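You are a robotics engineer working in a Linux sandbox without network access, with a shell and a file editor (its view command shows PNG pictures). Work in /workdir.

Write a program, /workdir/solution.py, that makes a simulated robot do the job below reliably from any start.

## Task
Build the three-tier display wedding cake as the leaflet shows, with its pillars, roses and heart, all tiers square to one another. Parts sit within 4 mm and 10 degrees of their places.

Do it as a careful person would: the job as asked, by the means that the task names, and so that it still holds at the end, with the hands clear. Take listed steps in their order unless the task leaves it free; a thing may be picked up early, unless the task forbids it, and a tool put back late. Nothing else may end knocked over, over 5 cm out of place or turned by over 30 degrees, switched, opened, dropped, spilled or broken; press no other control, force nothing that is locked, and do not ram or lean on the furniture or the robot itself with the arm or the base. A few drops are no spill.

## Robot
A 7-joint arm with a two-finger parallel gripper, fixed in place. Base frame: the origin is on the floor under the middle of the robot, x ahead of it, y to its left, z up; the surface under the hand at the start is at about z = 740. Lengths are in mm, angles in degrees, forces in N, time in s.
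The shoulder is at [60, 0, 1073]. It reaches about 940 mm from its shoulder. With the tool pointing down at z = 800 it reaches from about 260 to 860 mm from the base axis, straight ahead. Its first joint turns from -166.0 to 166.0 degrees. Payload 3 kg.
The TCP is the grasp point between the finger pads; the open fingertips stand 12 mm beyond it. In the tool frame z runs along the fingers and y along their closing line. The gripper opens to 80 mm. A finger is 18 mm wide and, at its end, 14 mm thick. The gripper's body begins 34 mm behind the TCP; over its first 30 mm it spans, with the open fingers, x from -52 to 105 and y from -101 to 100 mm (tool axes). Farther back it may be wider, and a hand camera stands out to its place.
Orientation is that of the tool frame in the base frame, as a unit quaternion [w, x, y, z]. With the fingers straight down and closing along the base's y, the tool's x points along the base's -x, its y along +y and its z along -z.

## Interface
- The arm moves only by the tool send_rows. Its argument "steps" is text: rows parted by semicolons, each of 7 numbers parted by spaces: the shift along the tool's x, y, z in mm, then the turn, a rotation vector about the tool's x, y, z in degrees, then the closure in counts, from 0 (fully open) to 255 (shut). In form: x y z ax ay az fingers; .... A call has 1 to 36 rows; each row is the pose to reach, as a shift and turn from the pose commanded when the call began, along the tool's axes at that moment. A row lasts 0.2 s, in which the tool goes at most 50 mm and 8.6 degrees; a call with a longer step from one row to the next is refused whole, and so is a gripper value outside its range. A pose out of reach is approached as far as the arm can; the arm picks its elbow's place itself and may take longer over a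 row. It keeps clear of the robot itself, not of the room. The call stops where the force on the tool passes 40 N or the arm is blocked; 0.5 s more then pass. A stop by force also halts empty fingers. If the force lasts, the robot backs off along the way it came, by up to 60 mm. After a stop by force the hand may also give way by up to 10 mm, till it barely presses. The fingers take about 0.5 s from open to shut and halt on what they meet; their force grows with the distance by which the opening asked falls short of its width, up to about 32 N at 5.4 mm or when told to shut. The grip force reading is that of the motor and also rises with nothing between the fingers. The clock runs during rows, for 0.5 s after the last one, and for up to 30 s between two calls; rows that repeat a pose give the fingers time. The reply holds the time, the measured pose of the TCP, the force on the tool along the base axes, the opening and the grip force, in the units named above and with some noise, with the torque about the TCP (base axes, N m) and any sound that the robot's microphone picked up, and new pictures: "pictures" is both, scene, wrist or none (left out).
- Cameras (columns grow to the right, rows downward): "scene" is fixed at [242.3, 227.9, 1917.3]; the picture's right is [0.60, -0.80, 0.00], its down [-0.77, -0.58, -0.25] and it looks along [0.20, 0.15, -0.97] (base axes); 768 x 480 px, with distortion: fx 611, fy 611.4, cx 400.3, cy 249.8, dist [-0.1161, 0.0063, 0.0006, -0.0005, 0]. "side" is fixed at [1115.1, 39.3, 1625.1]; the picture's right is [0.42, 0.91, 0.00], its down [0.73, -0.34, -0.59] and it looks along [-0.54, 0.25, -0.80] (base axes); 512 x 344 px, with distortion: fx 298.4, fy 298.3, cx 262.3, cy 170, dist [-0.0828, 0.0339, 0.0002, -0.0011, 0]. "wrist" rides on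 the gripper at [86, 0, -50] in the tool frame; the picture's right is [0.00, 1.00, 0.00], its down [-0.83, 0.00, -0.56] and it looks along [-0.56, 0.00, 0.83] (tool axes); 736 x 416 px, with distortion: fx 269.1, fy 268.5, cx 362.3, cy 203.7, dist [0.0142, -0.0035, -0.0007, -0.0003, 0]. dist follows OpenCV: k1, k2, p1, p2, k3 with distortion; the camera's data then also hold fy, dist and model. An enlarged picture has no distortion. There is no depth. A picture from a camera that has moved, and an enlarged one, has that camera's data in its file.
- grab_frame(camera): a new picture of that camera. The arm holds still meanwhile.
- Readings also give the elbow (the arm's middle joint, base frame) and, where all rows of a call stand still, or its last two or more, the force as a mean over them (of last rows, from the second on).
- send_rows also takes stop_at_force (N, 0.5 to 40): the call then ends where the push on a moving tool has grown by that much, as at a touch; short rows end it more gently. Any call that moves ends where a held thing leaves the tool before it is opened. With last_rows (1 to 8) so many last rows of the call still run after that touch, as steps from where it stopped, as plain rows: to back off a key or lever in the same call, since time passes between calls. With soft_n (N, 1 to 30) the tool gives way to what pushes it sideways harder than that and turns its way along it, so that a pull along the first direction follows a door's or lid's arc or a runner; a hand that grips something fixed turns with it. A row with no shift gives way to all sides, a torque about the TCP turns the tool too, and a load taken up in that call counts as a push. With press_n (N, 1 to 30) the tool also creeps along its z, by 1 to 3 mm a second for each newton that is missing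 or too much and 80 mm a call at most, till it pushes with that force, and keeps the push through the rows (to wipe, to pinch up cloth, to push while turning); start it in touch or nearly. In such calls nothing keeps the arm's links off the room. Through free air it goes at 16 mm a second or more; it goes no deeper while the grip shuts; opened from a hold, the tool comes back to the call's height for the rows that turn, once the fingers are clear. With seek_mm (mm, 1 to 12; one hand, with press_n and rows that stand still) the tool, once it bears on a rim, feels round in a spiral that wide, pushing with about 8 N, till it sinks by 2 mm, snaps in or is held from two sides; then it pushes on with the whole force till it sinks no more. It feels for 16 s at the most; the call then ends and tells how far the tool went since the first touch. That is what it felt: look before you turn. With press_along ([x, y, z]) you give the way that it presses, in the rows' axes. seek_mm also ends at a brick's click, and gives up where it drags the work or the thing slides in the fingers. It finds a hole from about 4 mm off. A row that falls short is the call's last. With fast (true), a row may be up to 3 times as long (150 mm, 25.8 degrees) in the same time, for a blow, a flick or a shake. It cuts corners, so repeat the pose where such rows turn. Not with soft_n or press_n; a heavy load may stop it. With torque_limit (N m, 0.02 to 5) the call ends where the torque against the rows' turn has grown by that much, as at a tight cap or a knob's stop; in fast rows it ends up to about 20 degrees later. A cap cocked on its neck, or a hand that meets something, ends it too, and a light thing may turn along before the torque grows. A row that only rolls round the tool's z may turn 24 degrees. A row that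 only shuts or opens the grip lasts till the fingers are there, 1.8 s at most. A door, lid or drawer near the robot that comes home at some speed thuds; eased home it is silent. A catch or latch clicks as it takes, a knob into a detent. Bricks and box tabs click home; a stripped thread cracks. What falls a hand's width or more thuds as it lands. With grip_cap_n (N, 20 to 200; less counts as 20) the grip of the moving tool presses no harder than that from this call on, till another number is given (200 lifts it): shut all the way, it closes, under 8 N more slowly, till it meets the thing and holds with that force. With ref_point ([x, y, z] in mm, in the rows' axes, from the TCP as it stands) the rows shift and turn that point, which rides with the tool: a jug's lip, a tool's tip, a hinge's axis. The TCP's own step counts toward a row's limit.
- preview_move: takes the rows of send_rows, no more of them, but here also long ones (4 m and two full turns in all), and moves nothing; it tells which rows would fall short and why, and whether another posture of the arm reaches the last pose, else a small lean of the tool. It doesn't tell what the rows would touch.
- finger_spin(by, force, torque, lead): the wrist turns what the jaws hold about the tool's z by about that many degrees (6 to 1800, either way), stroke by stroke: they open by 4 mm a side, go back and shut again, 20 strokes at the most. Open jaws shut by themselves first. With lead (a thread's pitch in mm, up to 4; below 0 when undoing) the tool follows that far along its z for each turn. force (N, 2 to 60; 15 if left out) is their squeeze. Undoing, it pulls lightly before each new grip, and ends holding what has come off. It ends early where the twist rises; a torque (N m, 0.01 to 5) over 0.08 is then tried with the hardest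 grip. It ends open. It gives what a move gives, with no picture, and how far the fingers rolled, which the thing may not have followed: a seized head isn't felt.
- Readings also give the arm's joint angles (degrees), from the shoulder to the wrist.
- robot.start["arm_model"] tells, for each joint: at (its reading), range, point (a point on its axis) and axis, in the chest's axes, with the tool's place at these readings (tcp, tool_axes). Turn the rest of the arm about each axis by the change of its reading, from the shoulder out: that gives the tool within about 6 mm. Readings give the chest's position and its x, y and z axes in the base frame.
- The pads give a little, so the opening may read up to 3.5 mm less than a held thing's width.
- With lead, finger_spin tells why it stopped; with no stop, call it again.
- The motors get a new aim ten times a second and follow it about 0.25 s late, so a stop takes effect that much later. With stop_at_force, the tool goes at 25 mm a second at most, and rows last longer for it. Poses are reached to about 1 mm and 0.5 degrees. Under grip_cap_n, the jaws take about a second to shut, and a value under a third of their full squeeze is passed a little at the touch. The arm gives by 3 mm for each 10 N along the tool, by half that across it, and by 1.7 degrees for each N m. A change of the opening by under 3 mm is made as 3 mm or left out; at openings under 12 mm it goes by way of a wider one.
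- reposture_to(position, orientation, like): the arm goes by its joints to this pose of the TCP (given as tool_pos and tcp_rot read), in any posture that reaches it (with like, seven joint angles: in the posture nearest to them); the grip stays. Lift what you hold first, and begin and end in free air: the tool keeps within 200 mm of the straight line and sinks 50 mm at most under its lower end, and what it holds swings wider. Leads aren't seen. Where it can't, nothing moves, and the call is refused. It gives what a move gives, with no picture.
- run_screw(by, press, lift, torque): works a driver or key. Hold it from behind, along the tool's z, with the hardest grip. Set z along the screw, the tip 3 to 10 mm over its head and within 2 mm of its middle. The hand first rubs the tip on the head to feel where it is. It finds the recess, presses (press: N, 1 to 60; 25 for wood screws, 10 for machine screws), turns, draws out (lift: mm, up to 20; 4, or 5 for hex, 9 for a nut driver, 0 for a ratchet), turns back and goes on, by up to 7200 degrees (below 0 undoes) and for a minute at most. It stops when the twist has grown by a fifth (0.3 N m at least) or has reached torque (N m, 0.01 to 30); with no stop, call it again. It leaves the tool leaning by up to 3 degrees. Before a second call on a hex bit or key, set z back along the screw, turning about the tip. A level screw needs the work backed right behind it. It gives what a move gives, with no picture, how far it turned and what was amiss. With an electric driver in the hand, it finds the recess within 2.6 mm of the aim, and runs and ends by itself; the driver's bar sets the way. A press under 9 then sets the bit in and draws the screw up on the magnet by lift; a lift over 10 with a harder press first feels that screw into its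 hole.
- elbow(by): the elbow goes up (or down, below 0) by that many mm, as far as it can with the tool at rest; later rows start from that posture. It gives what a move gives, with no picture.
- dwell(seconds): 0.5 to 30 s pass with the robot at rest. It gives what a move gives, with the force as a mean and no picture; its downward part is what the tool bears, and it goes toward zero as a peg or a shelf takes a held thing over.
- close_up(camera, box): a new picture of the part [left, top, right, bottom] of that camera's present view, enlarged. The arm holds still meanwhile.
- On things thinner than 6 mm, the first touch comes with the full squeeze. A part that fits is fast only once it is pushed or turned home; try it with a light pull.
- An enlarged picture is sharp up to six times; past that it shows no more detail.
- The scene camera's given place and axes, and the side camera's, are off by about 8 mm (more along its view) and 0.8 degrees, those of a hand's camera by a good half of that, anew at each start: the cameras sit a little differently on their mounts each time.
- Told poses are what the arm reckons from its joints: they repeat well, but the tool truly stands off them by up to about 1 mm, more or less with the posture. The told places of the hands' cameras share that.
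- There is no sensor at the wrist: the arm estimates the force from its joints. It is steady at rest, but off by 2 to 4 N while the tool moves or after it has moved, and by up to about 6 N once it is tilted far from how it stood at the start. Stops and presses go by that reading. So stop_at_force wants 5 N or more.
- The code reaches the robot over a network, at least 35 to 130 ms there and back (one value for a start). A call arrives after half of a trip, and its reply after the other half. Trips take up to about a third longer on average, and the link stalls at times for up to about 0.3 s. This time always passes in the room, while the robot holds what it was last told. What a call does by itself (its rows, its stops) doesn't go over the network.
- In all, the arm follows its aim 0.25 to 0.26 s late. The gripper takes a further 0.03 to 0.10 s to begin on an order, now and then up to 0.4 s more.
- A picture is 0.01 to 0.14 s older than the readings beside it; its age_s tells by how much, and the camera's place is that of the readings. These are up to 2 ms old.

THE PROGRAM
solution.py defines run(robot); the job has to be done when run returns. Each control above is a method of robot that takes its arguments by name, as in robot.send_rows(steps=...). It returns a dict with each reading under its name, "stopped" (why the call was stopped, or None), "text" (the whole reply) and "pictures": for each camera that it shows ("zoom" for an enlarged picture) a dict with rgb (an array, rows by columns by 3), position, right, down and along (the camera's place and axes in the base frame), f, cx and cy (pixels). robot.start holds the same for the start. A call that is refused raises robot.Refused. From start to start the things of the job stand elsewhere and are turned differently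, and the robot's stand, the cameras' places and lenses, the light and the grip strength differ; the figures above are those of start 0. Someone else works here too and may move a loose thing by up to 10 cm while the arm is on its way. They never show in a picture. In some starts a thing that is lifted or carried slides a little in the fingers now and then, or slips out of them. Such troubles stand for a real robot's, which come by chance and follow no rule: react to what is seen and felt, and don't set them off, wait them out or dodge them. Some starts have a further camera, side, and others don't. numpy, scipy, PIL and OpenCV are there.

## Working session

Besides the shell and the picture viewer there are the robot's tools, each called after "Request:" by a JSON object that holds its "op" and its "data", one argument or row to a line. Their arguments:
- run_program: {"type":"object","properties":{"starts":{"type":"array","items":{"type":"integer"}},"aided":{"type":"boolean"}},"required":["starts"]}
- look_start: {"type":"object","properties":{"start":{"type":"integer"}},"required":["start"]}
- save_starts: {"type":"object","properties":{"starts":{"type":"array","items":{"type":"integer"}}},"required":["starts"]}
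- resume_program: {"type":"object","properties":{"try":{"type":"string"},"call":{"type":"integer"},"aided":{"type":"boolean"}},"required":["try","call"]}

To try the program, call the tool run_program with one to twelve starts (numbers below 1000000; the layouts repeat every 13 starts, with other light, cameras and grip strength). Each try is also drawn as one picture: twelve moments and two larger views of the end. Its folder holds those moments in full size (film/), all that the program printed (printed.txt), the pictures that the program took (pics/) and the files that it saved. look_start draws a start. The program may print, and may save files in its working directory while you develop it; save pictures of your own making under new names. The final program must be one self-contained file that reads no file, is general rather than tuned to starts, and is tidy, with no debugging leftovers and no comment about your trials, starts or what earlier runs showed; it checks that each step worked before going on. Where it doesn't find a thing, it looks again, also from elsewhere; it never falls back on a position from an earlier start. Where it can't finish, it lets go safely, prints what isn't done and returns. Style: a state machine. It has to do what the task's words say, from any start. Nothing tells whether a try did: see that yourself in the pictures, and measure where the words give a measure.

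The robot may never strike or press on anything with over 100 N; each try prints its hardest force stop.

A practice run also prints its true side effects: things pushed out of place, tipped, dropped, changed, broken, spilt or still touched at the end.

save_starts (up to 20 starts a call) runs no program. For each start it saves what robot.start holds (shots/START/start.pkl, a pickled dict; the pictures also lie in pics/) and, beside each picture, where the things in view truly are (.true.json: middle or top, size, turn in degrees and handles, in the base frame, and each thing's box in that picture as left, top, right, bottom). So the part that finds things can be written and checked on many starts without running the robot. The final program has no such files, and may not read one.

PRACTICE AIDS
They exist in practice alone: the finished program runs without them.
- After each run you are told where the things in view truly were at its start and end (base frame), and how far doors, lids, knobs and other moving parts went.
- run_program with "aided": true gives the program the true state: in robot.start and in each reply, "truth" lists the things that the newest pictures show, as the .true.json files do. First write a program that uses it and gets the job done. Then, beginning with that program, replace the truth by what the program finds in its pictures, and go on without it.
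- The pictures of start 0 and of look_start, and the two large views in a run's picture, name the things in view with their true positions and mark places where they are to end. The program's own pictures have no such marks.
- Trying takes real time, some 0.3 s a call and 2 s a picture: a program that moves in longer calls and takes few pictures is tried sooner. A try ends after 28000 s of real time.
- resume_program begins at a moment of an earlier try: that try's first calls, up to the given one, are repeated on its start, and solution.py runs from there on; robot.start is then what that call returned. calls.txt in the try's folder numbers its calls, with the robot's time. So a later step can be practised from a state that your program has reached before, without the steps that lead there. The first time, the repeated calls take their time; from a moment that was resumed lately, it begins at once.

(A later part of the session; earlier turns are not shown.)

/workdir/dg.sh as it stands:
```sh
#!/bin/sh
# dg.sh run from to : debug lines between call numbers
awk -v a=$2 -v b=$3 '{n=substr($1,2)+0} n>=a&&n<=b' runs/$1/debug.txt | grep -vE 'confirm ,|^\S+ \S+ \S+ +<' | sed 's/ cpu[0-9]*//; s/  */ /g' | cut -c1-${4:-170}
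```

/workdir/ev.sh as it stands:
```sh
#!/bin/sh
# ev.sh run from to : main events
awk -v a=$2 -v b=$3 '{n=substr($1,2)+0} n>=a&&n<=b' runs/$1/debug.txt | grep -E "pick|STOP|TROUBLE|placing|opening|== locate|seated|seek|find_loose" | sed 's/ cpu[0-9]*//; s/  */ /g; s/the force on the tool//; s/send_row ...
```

Request:
{"op": "run_program", "data": {
  "starts": [43,52,39,56,57,58,59,60]
}}

```text
start 43: the program ran to its end; ended at 736 s after 378 calls; force stops 0; side effects: wc rose on the floor; picture: runs/022_start43/film.png
truly, at the start (base frame, mm): bottom tier middle [563.0, 482.0, 777.0], turned -45.0 degrees; small sugar rose middle [143.0, 589.0, 761.0], turned -89.0 degrees; long pillar middle [339.0, 793.0, 795.0], turned -45.0 degrees; short pillar middle [294.0, 748.0, 790.0], turned -45.0 degrees; small sugar rose middle [249.0, 612.0, 773.0], turned -45.0 degrees; long pillar middle [385.0, 748.0, 795.0], turned -45.0 degrees; short pillar middle [339.0, 703.0, 790.0], turned -45.0 degrees; small sugar rose middle [294.0, 567.0, 773.0], turned -45.0 degrees; long pillar middle [430.0, 703.0, 795.0], turned -45.0 degrees; short pillar middle [385.0, 658.0, 790.0], turned -45.0 degrees; small sugar rose middle [382.0, 435.0, 761.0], turned 150.0 degrees; long pillar middle [475.0, 658.0, 795.0], turned -45.0 degrees; short pillar middle [430.0, 612.0, 790.0], turned -45.0 degrees; large separator plate middle [896.0, 197.0, 763.0], turned -60.0 degrees; middle tier middle [631.0, 215.0, 773.0], turned -2.0 degrees; large sugar rose middle [285.0, 667.0, 779.0], turned -45.0 degrees
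truly, at the end (base frame, mm): bottom tier middle [563.0, 482.0, 777.0], turned -45.0 degrees; small sugar rose middle [513.0, 431.0, 815.0], turned -150.0 degrees; long pillar middle [339.0, 793.0, 795.0], turned -45.0 degrees; short pillar middle [294.0, 748.0, 790.0], turned -45.0 degrees; small sugar rose middle [511.0, 533.0, 815.0], turned -61.0 degrees; long pillar middle [385.0, 748.0, 795.0], turned -45.0 degrees; short pillar middle [339.0, 703.0, 790.0], turned -45.0 degrees; small sugar rose middle [614.0, 533.0, 815.0], turned -63.0 degrees; long pillar middle [430.0, 703.0, 795.0], turned -45.0 degrees; short pillar middle [385.0, 658.0, 790.0], turned -45.0 degrees; small sugar rose middle [14.0, 258.0, 21.0], turned 77.0 degrees; long pillar middle [475.0, 658.0, 795.0], turned -45.0 degrees; short pillar middle [430.0, 612.0, 790.0], turned -45.0 degrees; large separator plate middle [896.0, 197.0, 763.0], turned -60.0 degrees; middle tier middle [631.0, 215.0, 773.0], turned -2.0 degrees; large sugar rose middle [285.0, 667.0, 779.0], turned -45.0 degrees
set_down: the small rose did not come to rest in its place
survey: the arm was stopped on its way
choose: no small rose was found
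choose: no small rose was found
choose: no small rose was found
choose: no small rose was found
choose: no small rose was found
choose: no small rose was found
choose: no small rose was found
choose: no small rose was found
Not done: small rose, long pillar, large plate, middle tier, large rose, short pillar, small plate, top tier, heart

start 52: the program ran to its end; ended at 1404 s after 788 calls; force stops 0; side effects: none; picture: runs/022_start52/film.png
truly, at the start (base frame, mm): bottom tier middle [491.0, 400.0, 777.0], turned -45.0 degrees; small sugar rose middle [51.0, 635.0, 761.0], turned 63.0 degrees; long pillar middle [251.0, 714.0, 795.0], turned -43.0 degrees; short pillar middle [207.0, 668.0, 790.0], turned -43.0 degrees; small sugar rose middle [345.0, 456.0, 756.0], turned -134.0 degrees; long pillar middle [297.0, 670.0, 795.0], turned -43.0 degrees; short pillar middle [253.0, 624.0, 790.0], turned -43.0 degrees; small sugar rose middle [212.0, 487.0, 773.0], turned -43.0 degrees; long pillar middle [344.0, 626.0, 795.0], turned -43.0 degrees; short pillar middle [300.0, 580.0, 790.0], turned -43.0 degrees; small sugar rose middle [348.0, 347.0, 754.0], turned 46.0 degrees; long pillar middle [390.0, 582.0, 795.0], turned -43.0 degrees; short pillar middle [346.0, 536.0, 790.0], turned -43.0 degrees; large separator plate middle [829.0, 172.0, 763.0], turned -35.0 degrees; middle tier middle [595.0, 135.0, 773.0], turned -35.0 degrees; large sugar rose middle [200.0, 586.0, 779.0], turned -43.0 degrees
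truly, at the end (base frame, mm): bottom tier middle [492.0, 400.0, 777.0], turned -45.0 degrees; small sugar rose middle [543.0, 348.0, 815.0], turned 60.0 degrees; long pillar middle [492.0, 497.0, 837.0], turned -74.0 degrees; short pillar middle [492.0, 455.0, 950.0], turned -77.0 degrees; small sugar rose middle [441.0, 349.0, 815.0], turned 59.0 degrees; long pillar middle [394.0, 400.0, 837.0], turned -62.0 degrees; short pillar middle [434.0, 399.0, 950.0], turned -67.0 degrees; small sugar rose middle [440.0, 450.0, 815.0], turned -67.0 degrees; long pillar middle [491.0, 302.0, 837.0], turned -71.0 degrees; short pillar middle [490.0, 342.0, 950.0], turned -73.0 degrees; small sugar rose middle [542.0, 450.0, 815.0], turned -41.0 degrees; long pillar middle [589.0, 399.0, 837.0], turned -73.0 degrees; short pillar middle [548.0, 398.0, 950.0], turned -68.0 degrees; large separator plate middle [492.0, 399.0, 891.0], turned -45.0 degrees; middle tier middle [491.0, 399.0, 907.0], turned -46.0 degrees; large sugar rose middle [491.0, 398.0, 939.0], turned -29.0 degrees
grasp: the small rose is not in the fingers
lift: the small rose did not come up
The cake is built.

start 39: the program ran to its end; ended at 1660 s after 907 calls; force stops 0; side effects: none; picture: runs/022_start39/film.png
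truly, at the start (base frame, mm): bottom tier middle [491.0, 400.0, 777.0], turned -45.0 degrees; small sugar rose middle [51.0, 635.0, 761.0], turned 63.0 degrees; long pillar middle [251.0, 714.0, 795.0], turned -43.0 degrees; short pillar middle [207.0, 668.0, 790.0], turned -43.0 degrees; small sugar rose middle [345.0, 456.0, 756.0], turned -134.0 degrees; long pillar middle [297.0, 670.0, 795.0], turned -43.0 degrees; short pillar middle [253.0, 624.0, 790.0], turned -43.0 degrees; small sugar rose middle [212.0, 487.0, 773.0], turned -43.0 degrees; long pillar middle [344.0, 626.0, 795.0], turned -43.0 degrees; short pillar middle [300.0, 580.0, 790.0], turned -43.0 degrees; small sugar rose middle [348.0, 347.0, 754.0], turned 46.0 degrees; long pillar middle [390.0, 582.0, 795.0], turned -43.0 degrees; short pillar middle [346.0, 536.0, 790.0], turned -43.0 degrees; large separator plate middle [829.0, 172.0, 763.0], turned -35.0 degrees; middle tier middle [595.0, 135.0, 773.0], turned -35.0 degrees; large sugar rose middle [200.0, 586.0, 779.0], turned -43.0 degrees
truly, at the end (base frame, mm): bottom tier middle [492.0, 400.0, 777.0], turned -45.0 degrees; small sugar rose middle [542.0, 349.0, 815.0], turned 166.0 degrees; long pillar middle [491.0, 497.0, 837.0], turned -64.0 degrees; short pillar middle [492.0, 456.0, 950.0], turned -74.0 degrees; small sugar rose middle [542.0, 451.0, 815.0], turned 121.0 degrees; long pillar middle [394.0, 399.0, 837.0], turned -61.0 degrees; short pillar middle [435.0, 399.0, 950.0], turned -64.0 degrees; small sugar rose middle [441.0, 450.0, 815.0], turned -60.0 degrees; long pillar middle [491.0, 302.0, 837.0], turned -76.0 degrees; short pillar middle [493.0, 343.0, 950.0], turned -72.0 degrees; small sugar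 rose middle [441.0, 348.0, 815.0], turned 13.0 degrees; long pillar middle [589.0, 399.0, 837.0], turned -71.0 degrees; short pillar middle [548.0, 400.0, 950.0], turned -69.0 degrees; large separator plate middle [492.0, 400.0, 891.0], turned -45.0 degrees; middle tier middle [492.0, 400.0, 907.0], turned -45.0 degrees; large sugar rose middle [492.0, 400.0, 939.0], turned -17.0 degrees
set_down: the small rose did not come to rest in its place
set_down: the small rose did not come to rest in its place
set_down: the small rose did not come to rest in its place
set_down: the small rose did not come to rest in its place
The cake is built.

start 56: the program ran to its end; ended at 1637 s after 816 calls; force stops 0; side effects: none; picture: runs/022_start56/film.png
truly, at the start (base frame, mm): bottom tier middle [563.0, 482.0, 777.0], turned -45.0 degrees; small sugar rose middle [143.0, 589.0, 761.0], turned -89.0 degrees; long pillar middle [339.0, 793.0, 795.0], turned -45.0 degrees; short pillar middle [294.0, 748.0, 790.0], turned -45.0 degrees; small sugar rose middle [249.0, 612.0, 773.0], turned -45.0 degrees; long pillar middle [385.0, 748.0, 795.0], turned -45.0 degrees; short pillar middle [339.0, 703.0, 790.0], turned -45.0 degrees; small sugar rose middle [294.0, 567.0, 773.0], turned -45.0 degrees; long pillar middle [430.0, 703.0, 795.0], turned -45.0 degrees; short pillar middle [385.0, 658.0, 790.0], turned -45.0 degrees; small sugar rose middle [382.0, 435.0, 761.0], turned 150.0 degrees; long pillar middle [475.0, 658.0, 795.0], turned -45.0 degrees; short pillar middle [430.0, 612.0, 790.0], turned -45.0 degrees; large separator plate middle [896.0, 197.0, 763.0], turned -60.0 degrees; middle tier middle [631.0, 215.0, 773.0], turned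 -2.0 degrees; large sugar rose middle [285.0, 667.0, 779.0], turned -45.0 degrees
truly, at the end (base frame, mm): bottom tier middle [563.0, 482.0, 777.0], turned -45.0 degrees; small sugar rose middle [614.0, 432.0, 815.0], turned -135.0 degrees; long pillar middle [563.0, 580.0, 837.0], turned -73.0 degrees; short pillar middle [562.0, 537.0, 950.0], turned -78.0 degrees; small sugar rose middle [511.0, 533.0, 815.0], turned -64.0 degrees; long pillar middle [465.0, 482.0, 837.0], turned -60.0 degrees; short pillar middle [505.0, 480.0, 950.0], turned -58.0 degrees; small sugar rose middle [614.0, 532.0, 815.0], turned -61.0 degrees; long pillar middle [563.0, 384.0, 837.0], turned -74.0 degrees; short pillar middle [563.0, 424.0, 950.0], turned -80.0 degrees; small sugar rose middle [512.0, 432.0, 815.0], turned -50.0 degrees; long pillar middle [660.0, 482.0, 837.0], turned -92.0 degrees; short pillar middle [619.0, 481.0, 950.0], turned -112.0 degrees; large separator plate middle [563.0, 481.0, 891.0], turned -45.0 degrees; middle tier middle [563.0, 481.0, 907.0], turned 45.0 degrees; large sugar rose middle [562.0, 481.0, 939.0], turned -48.0 degrees
approach: the small rose has moved
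lift: the heart did not come up
The cake is built.

start 57: the program ran to its end; ended at 1046 s after 595 calls; force stops 0; side effects: none; picture: runs/022_start57/film.png
truly, at the start (base frame, mm): bottom tier middle [415.0, 330.0, 777.0], turned -45.0 degrees; small sugar rose middle [51.0, 509.0, 773.0], turned -48.0 degrees; long pillar middle [193.0, 638.0, 795.0], turned -48.0 degrees; short pillar middle [146.0, 595.0, 790.0], turned -48.0 degrees; small sugar rose middle [40.0, 622.0, 761.0], turned -118.0 degrees; long pillar middle [236.0, 591.0, 795.0], turned -48.0 degrees; short pillar middle [189.0, 548.0, 790.0], turned -48.0 degrees; small sugar rose middle [138.0, 414.0, 773.0], turned -48.0 degrees; long pillar middle [279.0, 544.0, 795.0], turned -48.0 degrees; short pillar middle [232.0, 500.0, 790.0], turned -48.0 degrees; small sugar rose middle [181.0, 367.0, 773.0], turned -48.0 degrees; long pillar middle [322.0, 496.0, 795.0], turned -48.0 degrees; short pillar middle [275.0, 453.0, 790.0], turned -48.0 degrees; large separator plate middle [721.0, 86.0, 763.0], turned -43.0 degrees; middle tier middle [501.0, 45.0, 773.0], turned -23.0 degrees; large sugar rose middle [133.0, 514.0, 779.0], turned -48.0 degrees
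truly, at the end (base frame, mm): bottom tier middle [415.0, 330.0, 777.0], turned -45.0 degrees; small sugar rose middle [466.0, 279.0, 815.0], turned -107.0 degrees; long pillar middle [415.0, 233.0, 837.0], turned -91.0 degrees; short pillar middle [414.0, 387.0, 950.0], turned -77.0 degrees; small sugar rose middle [364.0, 280.0, 815.0], turned -125.0 degrees; long pillar middle [415.0, 428.0, 837.0], turned -80.0 degrees; short pillar middle [358.0, 331.0, 950.0], turned -80.0 degrees; small sugar rose middle [364.0, 381.0, 815.0], turned -67.0 degrees; long pillar middle [317.0, 330.0, 837.0], turned -57.0 degrees; short pillar middle [414.0, 273.0, 950.0], turned -90.0 degrees; small sugar rose middle [466.0, 382.0, 815.0], turned -68.0 degrees; long pillar middle [512.0, 330.0, 837.0], turned -107.0 degrees; short pillar middle [470.0, 330.0, 950.0], turned -111.0 degrees; large separator plate middle [415.0, 331.0, 891.0], turned -45.0 degrees; middle tier middle [414.0, 331.0, 907.0], turned 45.0 degrees; large sugar rose middle [414.0, 331.0, 939.0], turned -27.0 degrees
The cake is built.

start 58: the program ran to its end; ended at 2217 s after 1107 calls; force stops 0; side effects: wc topper on the floor; picture: runs/022_start58/film.png
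truly, at the start (base frame, mm): bottom tier middle [359.0, 471.0, 777.0], turned -48.0 degrees; small sugar rose middle [-8.0, 658.0, 773.0], turned -45.0 degrees; long pillar middle [127.0, 793.0, 795.0], turned -45.0 degrees; short pillar middle [82.0, 748.0, 790.0], turned -45.0 degrees; small sugar rose middle [37.0, 612.0, 773.0], turned -45.0 degrees; long pillar middle [173.0, 748.0, 795.0], turned -45.0 degrees; short pillar middle [127.0, 703.0, 790.0], turned -45.0 degrees; small sugar rose middle [204.0, 522.0, 756.0], turned -137.0 degrees; long pillar middle [218.0, 703.0, 795.0], turned -45.0 degrees; short pillar middle [173.0, 658.0, 790.0], turned -45.0 degrees; small sugar rose middle [270.0, 592.0, 753.0], turned -151.0 degrees; long pillar middle [263.0, 658.0, 795.0], turned -45.0 degrees; short pillar middle [218.0, 612.0, 790.0], turned -45.0 degrees; large separator plate middle [673.0, 221.0, 763.0], turned -150.0 degrees; middle tier middle [431.0, 210.0, 773.0], turned -51.0 degrees; large sugar rose middle [73.0, 667.0, 779.0], turned -45.0 degrees
truly, at the end (base frame, mm): bottom tier middle [359.0, 471.0, 777.0], turned -48.0 degrees; small sugar rose middle [310.0, 524.0, 815.0], turned -79.0 degrees; long pillar middle [363.0, 568.0, 837.0], turned -66.0 degrees; short pillar middle [301.0, 472.0, 950.0], turned -91.0 degrees; small sugar rose middle [407.0, 417.0, 815.0], turned -86.0 degrees; long pillar middle [457.0, 466.0, 837.0], turned -85.0 degrees; short pillar middle [360.0, 526.0, 950.0], turned -65.0 degrees; small sugar rose middle [306.0, 423.0, 815.0], turned -77.0 degrees; long pillar middle [261.0, 475.0, 837.0], turned -66.0 degrees; short pillar middle [414.0, 467.0, 950.0], turned -83.0 degrees; small sugar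 rose middle [412.0, 520.0, 815.0], turned 58.0 degrees; long pillar middle [354.0, 373.0, 837.0], turned -78.0 degrees; short pillar middle [355.0, 413.0, 950.0], turned -80.0 degrees; large separator plate middle [358.0, 471.0, 891.0], turned -137.0 degrees; middle tier middle [358.0, 470.0, 907.0], turned -47.0 degrees; large sugar rose middle [357.0, 470.0, 939.0], turned -42.0 degrees
lift: the small rose did not come up
carry: the arm was stopped on its way
choose: no heart was found
choose: no heart was found
choose: no heart was found
choose: no heart was found
choose: no heart was found
choose: no heart was found
choose: no heart was found
choose: no heart was found
Not done: heart

start 59: the program ran to its end; ended at 1158 s after 650 calls; force stops 0; side effects: none; picture: runs/022_start59/film.png
truly, at the start (base frame, mm): bottom tier middle [456.0, 435.0, 777.0], turned -45.0 degrees; small sugar rose middle [105.0, 634.0, 773.0], turned -46.0 degrees; long pillar middle [242.0, 768.0, 795.0], turned -46.0 degrees; short pillar middle [196.0, 723.0, 790.0], turned -46.0 degrees; small sugar rose middle [150.0, 588.0, 773.0], turned -46.0 degrees; long pillar middle [287.0, 722.0, 795.0], turned -46.0 degrees; short pillar middle [241.0, 677.0, 790.0], turned -46.0 degrees; small sugar rose middle [81.0, 785.0, 757.0], turned 51.0 degrees; long pillar middle [332.0, 676.0, 795.0], turned -46.0 degrees; short pillar middle [286.0, 632.0, 790.0], turned -46.0 degrees; small sugar rose middle [274.0, 456.0, 756.0], turned -134.0 degrees; long pillar middle [376.0, 631.0, 795.0], turned -46.0 degrees; short pillar middle [331.0, 586.0, 790.0], turned -46.0 degrees; large separator plate middle [803.0, 202.0, 763.0], turned -44.0 degrees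; middle tier middle [540.0, 217.0, 773.0], turned -72.0 degrees; large sugar rose middle [186.0, 642.0, 779.0], turned -46.0 degrees
truly, at the end (base frame, mm): bottom tier middle [456.0, 435.0, 777.0], turned -45.0 degrees; small sugar rose middle [507.0, 485.0, 815.0], turned -75.0 degrees; long pillar middle [456.0, 532.0, 837.0], turned -75.0 degrees; short pillar middle [456.0, 491.0, 950.0], turned -80.0 degrees; small sugar rose middle [405.0, 384.0, 815.0], turned -59.0 degrees; long pillar middle [358.0, 435.0, 837.0], turned -74.0 degrees; short pillar middle [399.0, 433.0, 950.0], turned -71.0 degrees; small sugar rose middle [507.0, 384.0, 815.0], turned 146.0 degrees; long pillar middle [456.0, 337.0, 837.0], turned -84.0 degrees; short pillar middle [513.0, 434.0, 950.0], turned -61.0 degrees; small sugar rose middle [406.0, 486.0, 815.0], turned -120.0 degrees; long pillar middle [554.0, 435.0, 837.0], turned -55.0 degrees; short pillar middle [457.0, 377.0, 950.0], turned -75.0 degrees; large separator plate middle [456.0, 435.0, 891.0], turned -45.0 degrees; middle tier middle [456.0, 434.0, 907.0], turned -45.0 degrees; large sugar rose middle [456.0, 435.0, 939.0], turned -23.0 degrees
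locate: the small rose is no longer where it was
The cake is built.

start 60: the program ran to its end; ended at 1035 s after 597 calls; force stops 0; side effects: none; picture: runs/022_start60/film.png
truly, at the start (base frame, mm): bottom tier middle [404.0, 331.0, 777.0], turned -41.0 degrees; small sugar rose middle [1.0, 631.0, 757.0], turned -126.0 degrees; long pillar middle [198.0, 652.0, 795.0], turned -45.0 degrees; short pillar middle [153.0, 607.0, 790.0], turned -45.0 degrees; small sugar rose middle [107.0, 471.0, 773.0], turned -45.0 degrees; long pillar middle [243.0, 607.0, 795.0], turned -45.0 degrees; short pillar middle [198.0, 561.0, 790.0], turned -45.0 degrees; small sugar rose middle [153.0, 426.0, 773.0], turned -45.0 degrees; long pillar middle [289.0, 561.0, 795.0], turned -45.0 degrees; short pillar middle [243.0, 516.0, 790.0], turned -45.0 degrees; small sugar rose middle [139.0, 310.0, 761.0], turned -28.0 degrees; long pillar middle [334.0, 516.0, 795.0], turned -45.0 degrees; short pillar middle [289.0, 471.0, 790.0], turned -45.0 degrees; large separator plate middle [752.0, 72.0, 763.0], turned -50.0 degrees; middle tier middle [516.0, 96.0, 773.0], turned -50.0 degrees; large sugar rose middle [144.0, 525.0, 779.0], turned -45.0 degrees
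truly, at the end (base frame, mm): bottom tier middle [404.0, 331.0, 777.0], turned -41.0 degrees; small sugar rose middle [356.0, 277.0, 815.0], turned -71.0 degrees; long pillar middle [501.0, 337.0, 837.0], turned -69.0 degrees; short pillar middle [406.0, 275.0, 950.0], turned -83.0 degrees; small sugar rose middle [349.0, 378.0, 815.0], turned -47.0 degrees; long pillar middle [397.0, 428.0, 837.0], turned -68.0 degrees; short pillar middle [459.0, 335.0, 950.0], turned -89.0 degrees; small sugar rose middle [457.0, 283.0, 815.0], turned -81.0 degrees; long pillar middle [306.0, 325.0, 837.0], turned -67.0 degrees; short pillar middle [400.0, 387.0, 950.0], turned -56.0 degrees; small sugar rose middle [451.0, 385.0, 815.0], turned 111.0 degrees; long pillar middle [410.0, 233.0, 837.0], turned -76.0 degrees; short pillar middle [346.0, 327.0, 950.0], turned 8.0 degrees; large separator plate middle [403.0, 332.0, 891.0], turned -41.0 degrees; middle tier middle [403.0, 331.0, 907.0], turned -42.0 degrees; large sugar rose middle [403.0, 331.0, 939.0], turned -35.0 degrees
The cake is built.
```

```bash
cd /workdir && grep -nE "STOP|TROUBLE" runs/022_start43/debug.txt | grep -v "changed by as much" | cut -c1-220 | head; echo; grep -nE "STOP|TROUBLE" runs/022_start58/debug.txt | grep -v "changed by as much"| cut -c1-220 | head; echo;  ./ev.sh 022_start43 150 260
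```

```text
114:[119 v40 cpu72]    TROUBLE Trouble('the small rose did not come to rest in its place')
117:[134 v44 cpu73] STOP send_rows stopped in row 11: the held thing left the tool; the commanded pose is [431.8, 429.7, 1076.8] [-0.3, 0.3, -2.0]
118:[134 v44 cpu73]    TROUBLE Trouble('the arm was stopped on its way')
223:[233 v71 cpu88]    TROUBLE Trouble('no small rose was found')
255:[256 v80 cpu94]    TROUBLE Trouble('no small rose was found')
287:[276 v89 cpu100]    TROUBLE Trouble('no small rose was found')
319:[295 v98 cpu106]    TROUBLE Trouble('no small rose was found')
351:[315 v107 cpu112]    TROUBLE Trouble('no small rose was found')
383:[336 v116 cpu119]    TROUBLE Trouble('no small rose was found')
415:[356 v125 cpu125]    TROUBLE Trouble('no small rose was found')

82:[75 v27 cpu45] STOP send_rows stopped in row 5: the held thing left the tool; the commanded pose is  [276.7, 581.7, 786.1] [0.4, 0.2, -3.3]
83:[75 v27 cpu45]    TROUBLE Trouble('the small rose did not come up')
656:[668 v191 cpu134] STOP send_rows stopped in row 4: the held thing left the tool; the commanded pose is  [39.8, 460.4, 915.5] [0.1, 1.9, -0.4]
657:[668 v191 cpu134]    TROUBLE Trouble('the arm was stopped on its way')
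710:[718 v212 cpu163]    TROUBLE Trouble('no heart was found')
763:[775 v233 cpu199]    TROUBLE Trouble('no heart was found')
816:[829 v254 cpu235]    TROUBLE Trouble('no heart was found')
869:[879 v275 cpu267]    TROUBLE Trouble('no heart was found')
922:[937 v296 cpu298]    TROUBLE Trouble('no heart was found')
975:[994 v317 cpu331]    TROUBLE Trouble('no heart was found')

[160 v53] == locate <small rose [250.8 614.8 771.4] yaw -45.6 tilt 0.3>
[160 v53] pick [250.8 614.9 789.9 -0.2 -0.1 62.7] cost 0.0 grip (0, 0, 18.5)
[171 v54] opening 31.5 hold [-0.2 -0. 17.9] [ 0.0 0. -1. ]
[174 v55] placing [513.4 532.7 832.6 -0.0 -0.7 44.7] cost 0.7 seat(bottom tier,(-72, 0, 74))
[178 v57] STOP  row 17:  touch [513.7, 534.2, 831.6] [0.2, 0.5, -1.0]
[181 v58] seated [-0.8 -0.7 0.8] 0.0
[181 v58] == locate <small rose [296.0 568.9 771.8] yaw -42.1 tilt 0.2>
[181 v58] pick [296.1 568.9 790.3 -0.2 0.1 66.2] cost 0.0 grip (0, 0, 18.5)
[191 v59] opening 31.8 hold [-0.2 0.0 18.2 ] [ 0. -0. -1.]
[194 v60] placing [615.2 532.1 833.3 -0.3 -0.2 44.7] cost 0.7 seat(bottom tier,(0, 72, 74))
[202 v62] STOP  row 17:  touch [615.1, 533.4, 833.0] [0.6, 3.2, -1.0]
[205 v63] seated [-0.8 0.3 0.4] 0.0
[205 v63] == locate <small rose [309.7 444.3 757.3] yaw 124.2 tilt 83.1>
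[211 v66] pick [300.6 460.0 768.0 -14.4 -23.9 115.5] cost 4.4 grip (0, 0, 18.5)
[221 v67] opening 31.1 hold [12.4 -0.2 17.0] [-0.8 0.0 -0.5]
[224 v68] placing [510.9 423.0 834.1 56.5 -14.4 74. ] cost 2.7 seat(bottom tier,(0, -72, 74))
[229 v70] STOP  row 12:  touch [510.8, 421.5, 839.8] [-1.0, 0.3, -1.0]
[233 v71] seated [ 0.7 -0.5 -0.7 ] 0.2
[233 v71] TROUBLE Trouble('no small rose was found')
[256 v80] TROUBLE Trouble('no small rose was found')
```

```bash
cd /workdir && ./dg.sh 022_start43 56 137 200 | cut -c1-200 | tail -62; ./dg.sh 022_start58 640 670 200 | tail -22; sed -n '130,136p' runs/022_start43/calls.txt | cut -c1-300
```

```text
[56 v23] find_loose heart, [v20, v21, v22], .., [ 0.21 -0.21], [217.25 800.76 751.16] -> [[222.1 787.11 755.27] yaw -154.9 tilt 103.3, 0.83, 0.63]
[56 v23] inspect , heart, [217.25 800.76 751.16] -> <heart [222.07 787.14 754.61] yaw -153.4 tilt 101.4>
[56 v23] == foresee 
[56 v23] == choose 
[56 v23] == locate <small rose [143.2 589.09 762.92] yaw 151.0 tilt 178.9>
[65 v26] fit small rose [v23, v24, v25] share 0.91 d [-0.02 -0.05 0.06] [ 0. -0.17 -0.29]
[65 v26] fit small rose [v23, v24, v25] share 0.92 d [ 0.03 -0.03 -0.03] [-0.19 0.11 -0.03]
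[65 v26] locate , <small rose [143.2 589.09 762.92] yaw 151.0 tilt 178.9> -> True
[65 v26] pick [ 142.93 589.07 758.98 4.95 -43.84 -173.9 ] cost 3.4 grip (0, 0, 15)
[65 v26] == approach 
[68 v27] fit small rose [v26] share 0.88 d [ 0.03 -0.46 0.15] [0.06 0.03 0.1 ]
[69 v27] == grasp 
[71 v27] opening 32.2 hold [ 2.59 0.05 -2.54] [-0.71 -0. 0.71]
[71 v27] == lift 
[73 v28] fit small rose [v27] hand share 0.93 d [ 0.12 0.52 -0.31] [ 0.16 -0.16 0.12]
[73 v28] == carry 
[74 v28] placing [299.51 450.56 759.67 24.84 14.34 120.54] cost 9.1 None
[74 v28] == set_down 
[76 v30] fit small rose [v28] hand share 0.99 d [0.21 0.73 0.02] [ 0.19 -0.42 0.14]
[82 v30] STOP send_rows stopped in row 4: the force on the tool changed by as much as was aske [299.9, 450.6, 760.2] [0.1, -0.1, -1.3]
[82 v30] left 0.2 [-0.39 -0.04 -0.17] [ 0.1 -0.1 -1.3] 31.8
[82 v30] == release 
[84 v30] == verify 
[91 v33] fit small rose [v30, v31, v32] share 0.50 d [-0.49 -0.26 2.37] [-5.34 -3.31 -2.13]
[91 v33] fit small rose [v30, v31, v32] share 0.86 d [ 0.48 0.17 -0.3 ] [ 0.6 -0.3 1.86]
[91 v33] fit small rose [v30, v31, v32] share 0.76 d [-0.03 -0.16 -0.08] [-2.22 -2.16 -0.65]
[91 v33] fit small rose [v30, v31, v32] share 0.73 d [-1.07 1.14 0.65] [11.27 6.49 2.25]
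[91 v33] find_loose small rose, [v30, v31, v32], .., [ 0.21 -0.21], [300.2 447.83 760.6 ] -> [[309.76 444.3 757.32] yaw 124.2 tilt 83.1, 0.74, 0.86]
[91 v33] locate , <small rose [300.68 446.99 760.87] yaw 76.6 tilt 105.7> -> True
[91 v33] == choose 
[91 v33] == locate <small rose [382.6 435.72 763.09] yaw 152.4 tilt 178.7>
[98 v36] fit small rose [v33, v34, v35] share 0.88 d [-0.28 0.08 -0.41] [ 0.68 -0.07 0.61]
[98 v36] fit small rose [v33, v34, v35] share 0.89 d [-0.16 0.03 0. ] [0.12 0.47 0.98]
[98 v36] locate , <small rose [382.6 435.72 763.09] yaw 152.4 tilt 178.7> -> True
[98 v36] pick [382.22 435.18 780.66 31.61 -4.77 81.42] cost 6.8 grip (0, 0, -18)
[98 v36] == approach 
[101 v37] fit small rose [v36] share 1.00 d [ 0.03 -1.22 0.01] [-0.22 -0.08 0.01]
[102 v37] == grasp 
[108 v37] opening 5.9 hold [ 9.4 -0.02 15.85] [ 0.5 -0. 0.86]
[108 v37] == lift 
[110 v38] fit small rose [v37] hand share 1.00 d [-0.12 0.96 0.06] [ 0.03 -0.61 -0.02]
[110 v38] == carry 
[111 v38] placing [450.22 305.93 765.93 0. -44.41 179.78] cost 14.5 None
[111 v38] == set_down 
[113 v40] fit small rose [v38] hand share 0.93 d [-0.17 0.66 -0.26] [ 0.11 -0.5 -0.06]
[119 v40] TROUBLE Trouble('the small rose did not come to rest in its place')
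[119 v40] == recover 
[120 v40] == survey 
[134 v44] STOP send_rows stopped in row 11: the held thing left the tool; the commanded pose is [431.8, 429.7, 1076.8] [-0.3, 0.3, -2.0]
[134 v44] TROUBLE Trouble('the arm was stopped on its way')
[134 v44] == recover 
[136 v44] == survey 
[643 v183] == choose 
[643 v183] == review 
[649 v186] fit small plate [v183, v184, v185] share 0.87 d [-0.19 -0.08 -0.25] [0.06 0.04 0.14]
[649 v186] fit top tier [v183, v184, v185] share 0.77 d [ 0.04 -0.08 -0.08] [-0.33 0.03 -0.35]
[649 v186] == choose 
[649 v186] == locate <heart [ 58.75 489.56 754.12] yaw -33.9 tilt 101.4>
[655 v189] fit heart [v186, v187, v188] share 0.76 d [-0.1 0.15 -0.01] [-0.27 -1.18 -0.24]
[655 v189] fit heart [v186, v187, v188] share 0.77 d [-0.02 0.01 0.01] [0.04 0.01 0.04]
[655 v189] fit heart [v186, v187, v188] share 0.76 d [ 0.05 0. -0. ] [ 0. -0. -0.12]
[655 v189] locate , <heart [ 58.75 489.56 754.12] yaw -33.9 tilt 101.4> -> True
[655 v189] pick [ 39.05 460.51 758.57 46.76 -31.53 -123.99] cost 3.2 grip (0, 2.5, 35.4)
[655 v189] == approach 
[659 v190] fit heart [v189] share 0.85 d [-0.07 -0.37 -0.73] [ 0.23 -0.14 -0.19]
[660 v190] == grasp 
[665 v190] opening 47.8 hold [15.11 -0.04 31.03] [-0.71 0. -0.71]
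[665 v190] == lift 
[667 v191] fit heart [v190] hand share 0.90 d [ 0.14 -0.42 -0.39] [ 0.61 -0.21 0.56]
[667 v191] == carry 
[668 v191] STOP send_rows stopped in row 4: the held thing left the tool; the commanded pose is [39.8, 460.4, 915.5] [0.1, 1.9, -0.4]
[668 v191] TROUBLE Trouble('the arm was stopped on its way')
[668 v191] == recover 
[670 v191] == survey 
130 292.0 s grab_frame
131 296.5 s send_rows
132 296.5 s grab_frame
133 297.4 s elbow
134 300.0 s send_rows
135 301.6 s send_rows
136 304.7 s send_rows
```

View /workdir/runs/022_start58/film.png

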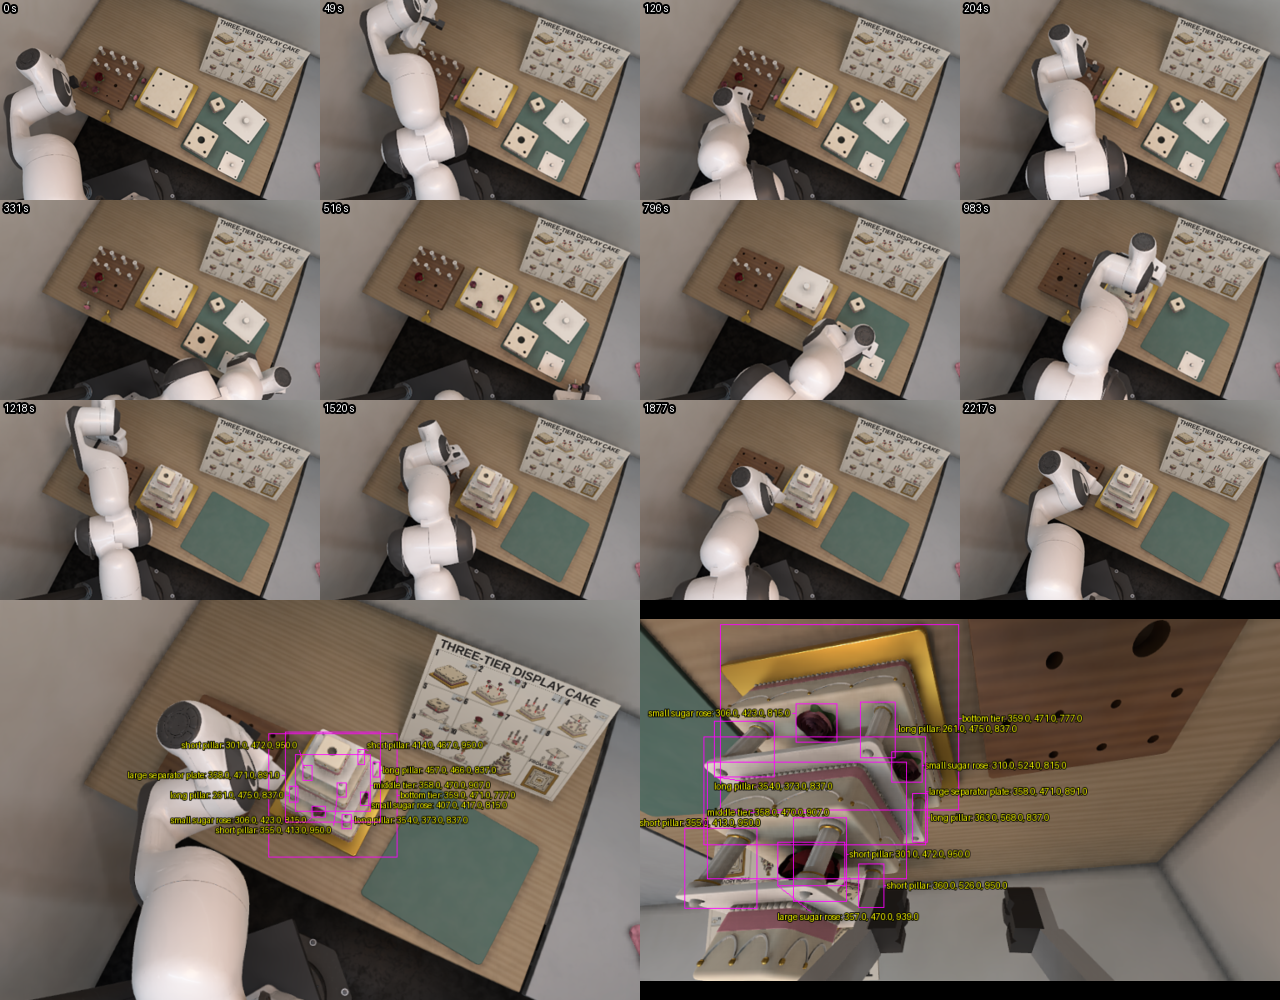

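```bash
cd /workdir && for d in runs/*/; do f=$d/debug.txt; [ -f $f ] || continue; grep -n "left the tool" $f | while IFS=: read n rest; do echo "$(basename $d) $(head -$n $f | grep '== locate' | tail -1 | sed 's/.*locate <//; s/  */ /g; s/\(\.[0-9]\)[0-9]*//g' | cut -c1-50) | $(head -$n $f | grep ' == ' | tail -1 | sed 's/.*== //' | cut -c1-9) | $(echo $rest | sed 's/.*stopped in//; s/the held.*pose is//; s/  */ /g' | cut -c1-36)"; done; done; ./ev.sh 022_start39 56 330 | grep -v seated | cut -c1-110
```

```text
013_start4 small rose [474 297 762] yaw 73 tilt 179> | carry  |  row 3: [474.1, 297.9, 831.4] [-1.0,
013_start4 large plate [895 196 749] yaw -60 tilt 0> | carry  |  row 4: [896.0, 197.2, 909.2] [-0.5,
013_start4 short pillar [430 611 772] yaw -44 tilt 0> | carry  |  row 30: [549.0, 418.4, 1012.3] [-1.
014_start26 top tier [735 313 745] yaw -75 tilt 0> | carry  |  row 3: [735.1, 311.1, 923.4] [0.5, 
014_start38 small rose [141 596 772] yaw -76 tilt 0> | lift  |  row 5: [141.2, 595.0, 812.1] [-2.3,
015_start48 small rose [ 627 -154 758] yaw -59 tilt 89> | carry  |  row 19: [516.0, 89.1, 902.9] [-0.1,
021_start43 small rose [143 588 762] yaw 148 tilt 178> | lift  |  row 7: [142.5, 589.1, 785.3] [2.1, 
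021_start50 small rose [ 59 559 756] yaw -9 tilt 89> | carry  |  row 31: [318.7, 384.9, 867.5] [-0.7
022_start43 small rose [382 435 763] yaw 152 tilt 178> | survey  |  row 11: [431.8, 429.7, 1076.8] [-0.
022_start52 small rose [ 51 635 761] yaw 150 tilt 179> | lift  |  row 6: [50.8, 635.0, 804.7] [1.8, 0
022_start56 heart [257 513 754] yaw -58 tilt 99> | lift  |  row 5: [226.7, 495.2, 779.9] [2.1, 
022_start58 small rose [269 593 753] yaw -64 tilt 73> | lift  |  row 5: [276.7, 581.7, 786.1] [0.4, 
022_start58 heart [ 58 489 754] yaw -33 tilt 101> | carry  |  row 4: [39.8, 460.4, 915.5] [0.1, 1
[56 v23] find_loose small rose,  [[ 51.3 635.3 761.5] yaw 152.5 tilt 179.1, 0.5, 0.9]
[56 v23] == locate <small rose [348.6 345.5 753.9 ] yaw 131.5 tilt 74.9>
[64 v26] pick [ 347.8 346.6 763.4 8.3 -12.4 -146.3] cost 5.4 grip (0, 0, 1)
[71 v27] opening 41.8 hold [-2.3 0.9 8.8] [ 0.0 -0.9 -0.2]
[75 v28] placing [557.3 26.2 764.3 14.2 0. 4.9] cost 2.8 None
[83 v30] STOP  row 6:  touch [557.0, 26.5, 764.3] [-3.1, 0.3, 4.9]
[94 v33] find_loose small rose,  [[563.5 30.7 756.2] yaw -27.8 tilt 89.0, 0.7, 0.9]
[94 v33] == locate <small rose [344.6 456.9 756.1] yaw -63.1 tilt 87.4>
[100 v36] pick [355.2 446.6 764.0 -8.4 -8.6 135.8] cost 2.1 grip (0, 0, 15)
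[110 v37] opening 31.5 hold [-17.1 0.3 5.2] [ 0.9 -0.0 0.1]
[114 v38] placing [ 20.0 559.9 764.3 -8.0 4.6 58.7] cost 2.4 None
[122 v40] STOP  row 5:  touch [19.4, 559.9, 764.3] [-0.2, 1.1, -1.2]
[131 v43] == locate <small rose [ 51.3 635.3 761.5] yaw 152.5 tilt 179.1>
[138 v46] pick [ 51.1 635.5 779.5 37.0 -46.7 -140.1] cost 9.9 grip (0, 0, -18)
[149 v47] opening 5.9 hold [-16. 0.0 9.3] [-0.8 0. 0.5]
[152 v48] placing [ 73.0 539.4 764.7 -13.3 7.6 -120.2] cost 7.0 None
[158 v50] TROUBLE Trouble('the small rose did not come to rest in its place')
[177 v56] placing [ 79.5 513.8 764.4 7.5 13.1 149.7] cost 7.8 None
[186 v58] TROUBLE Trouble('the small rose did not come to rest in its place')
[204 v64] placing [ 299.1 356.5 764.3 -11.6 6.7 -120.8] cost 8.6 None
[211 v66] TROUBLE Trouble('the small rose did not come to rest in its place')
[229 v72] placing [ 82.4 523.1 765.6 0. 13.6 179.2] cost 7.8 None
[238 v74] TROUBLE Trouble('the small rose did not come to rest in its place')
[255 v80] placing [ 80.1 514.5 764.9 7.5 13. 149.1] cost 9.5 None
[263 v82] STOP  row 7:  touch [80.5, 514.8, 754.0] [0.1, 2.0, 1.7]
[272 v85] == locate <small rose [212.5 487.0 772.4 ] yaw -43.0 tilt 0.3>
[272 v85] pick [212.4 487.1 790.9 4.0 -2.6 59.9] cost 0.2 grip (0, 0, 18.5)
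[281 v86] opening 31.5 hold [ 1.4 0.1 19.4] [-0.0 -0.0 -1. ]
[284 v87] placing [440.4 449.8 834.6 2.7 -3.7 45.2] cost 0.6 seat(bottom tier,(-72, 0, 74))
[292 v89] STOP  row 16:  touch [441.1, 450.1, 833.7] [0.5, 2.0, 1.4]
[295 v90] == locate <small rose [563.5 30.7 756.2] yaw -27.8 tilt 89.0>
[304 v93] pick [563.6 12.2 760.1 43.7 0.6 -89.1] cost 1.8 grip (0, 0, 18.5)
[314 v94] opening 31.5 hold [11.1 -0.1 15.4] [-0.7 0.0 -0.7]
[317 v95] placing [439.1 345.2 832.8 38.7 -21.6 59.9] cost 1.9 seat(bottom tier,(0, -72, 74))
[325 v97] STOP  row 6:  touch [439.1, 344.8, 849.6] [0.6, 0.6, 2.8]
[329 v98] == locate <small rose [ 27.6 573.1 756.5] yaw 77.8 tilt 88.1>
```

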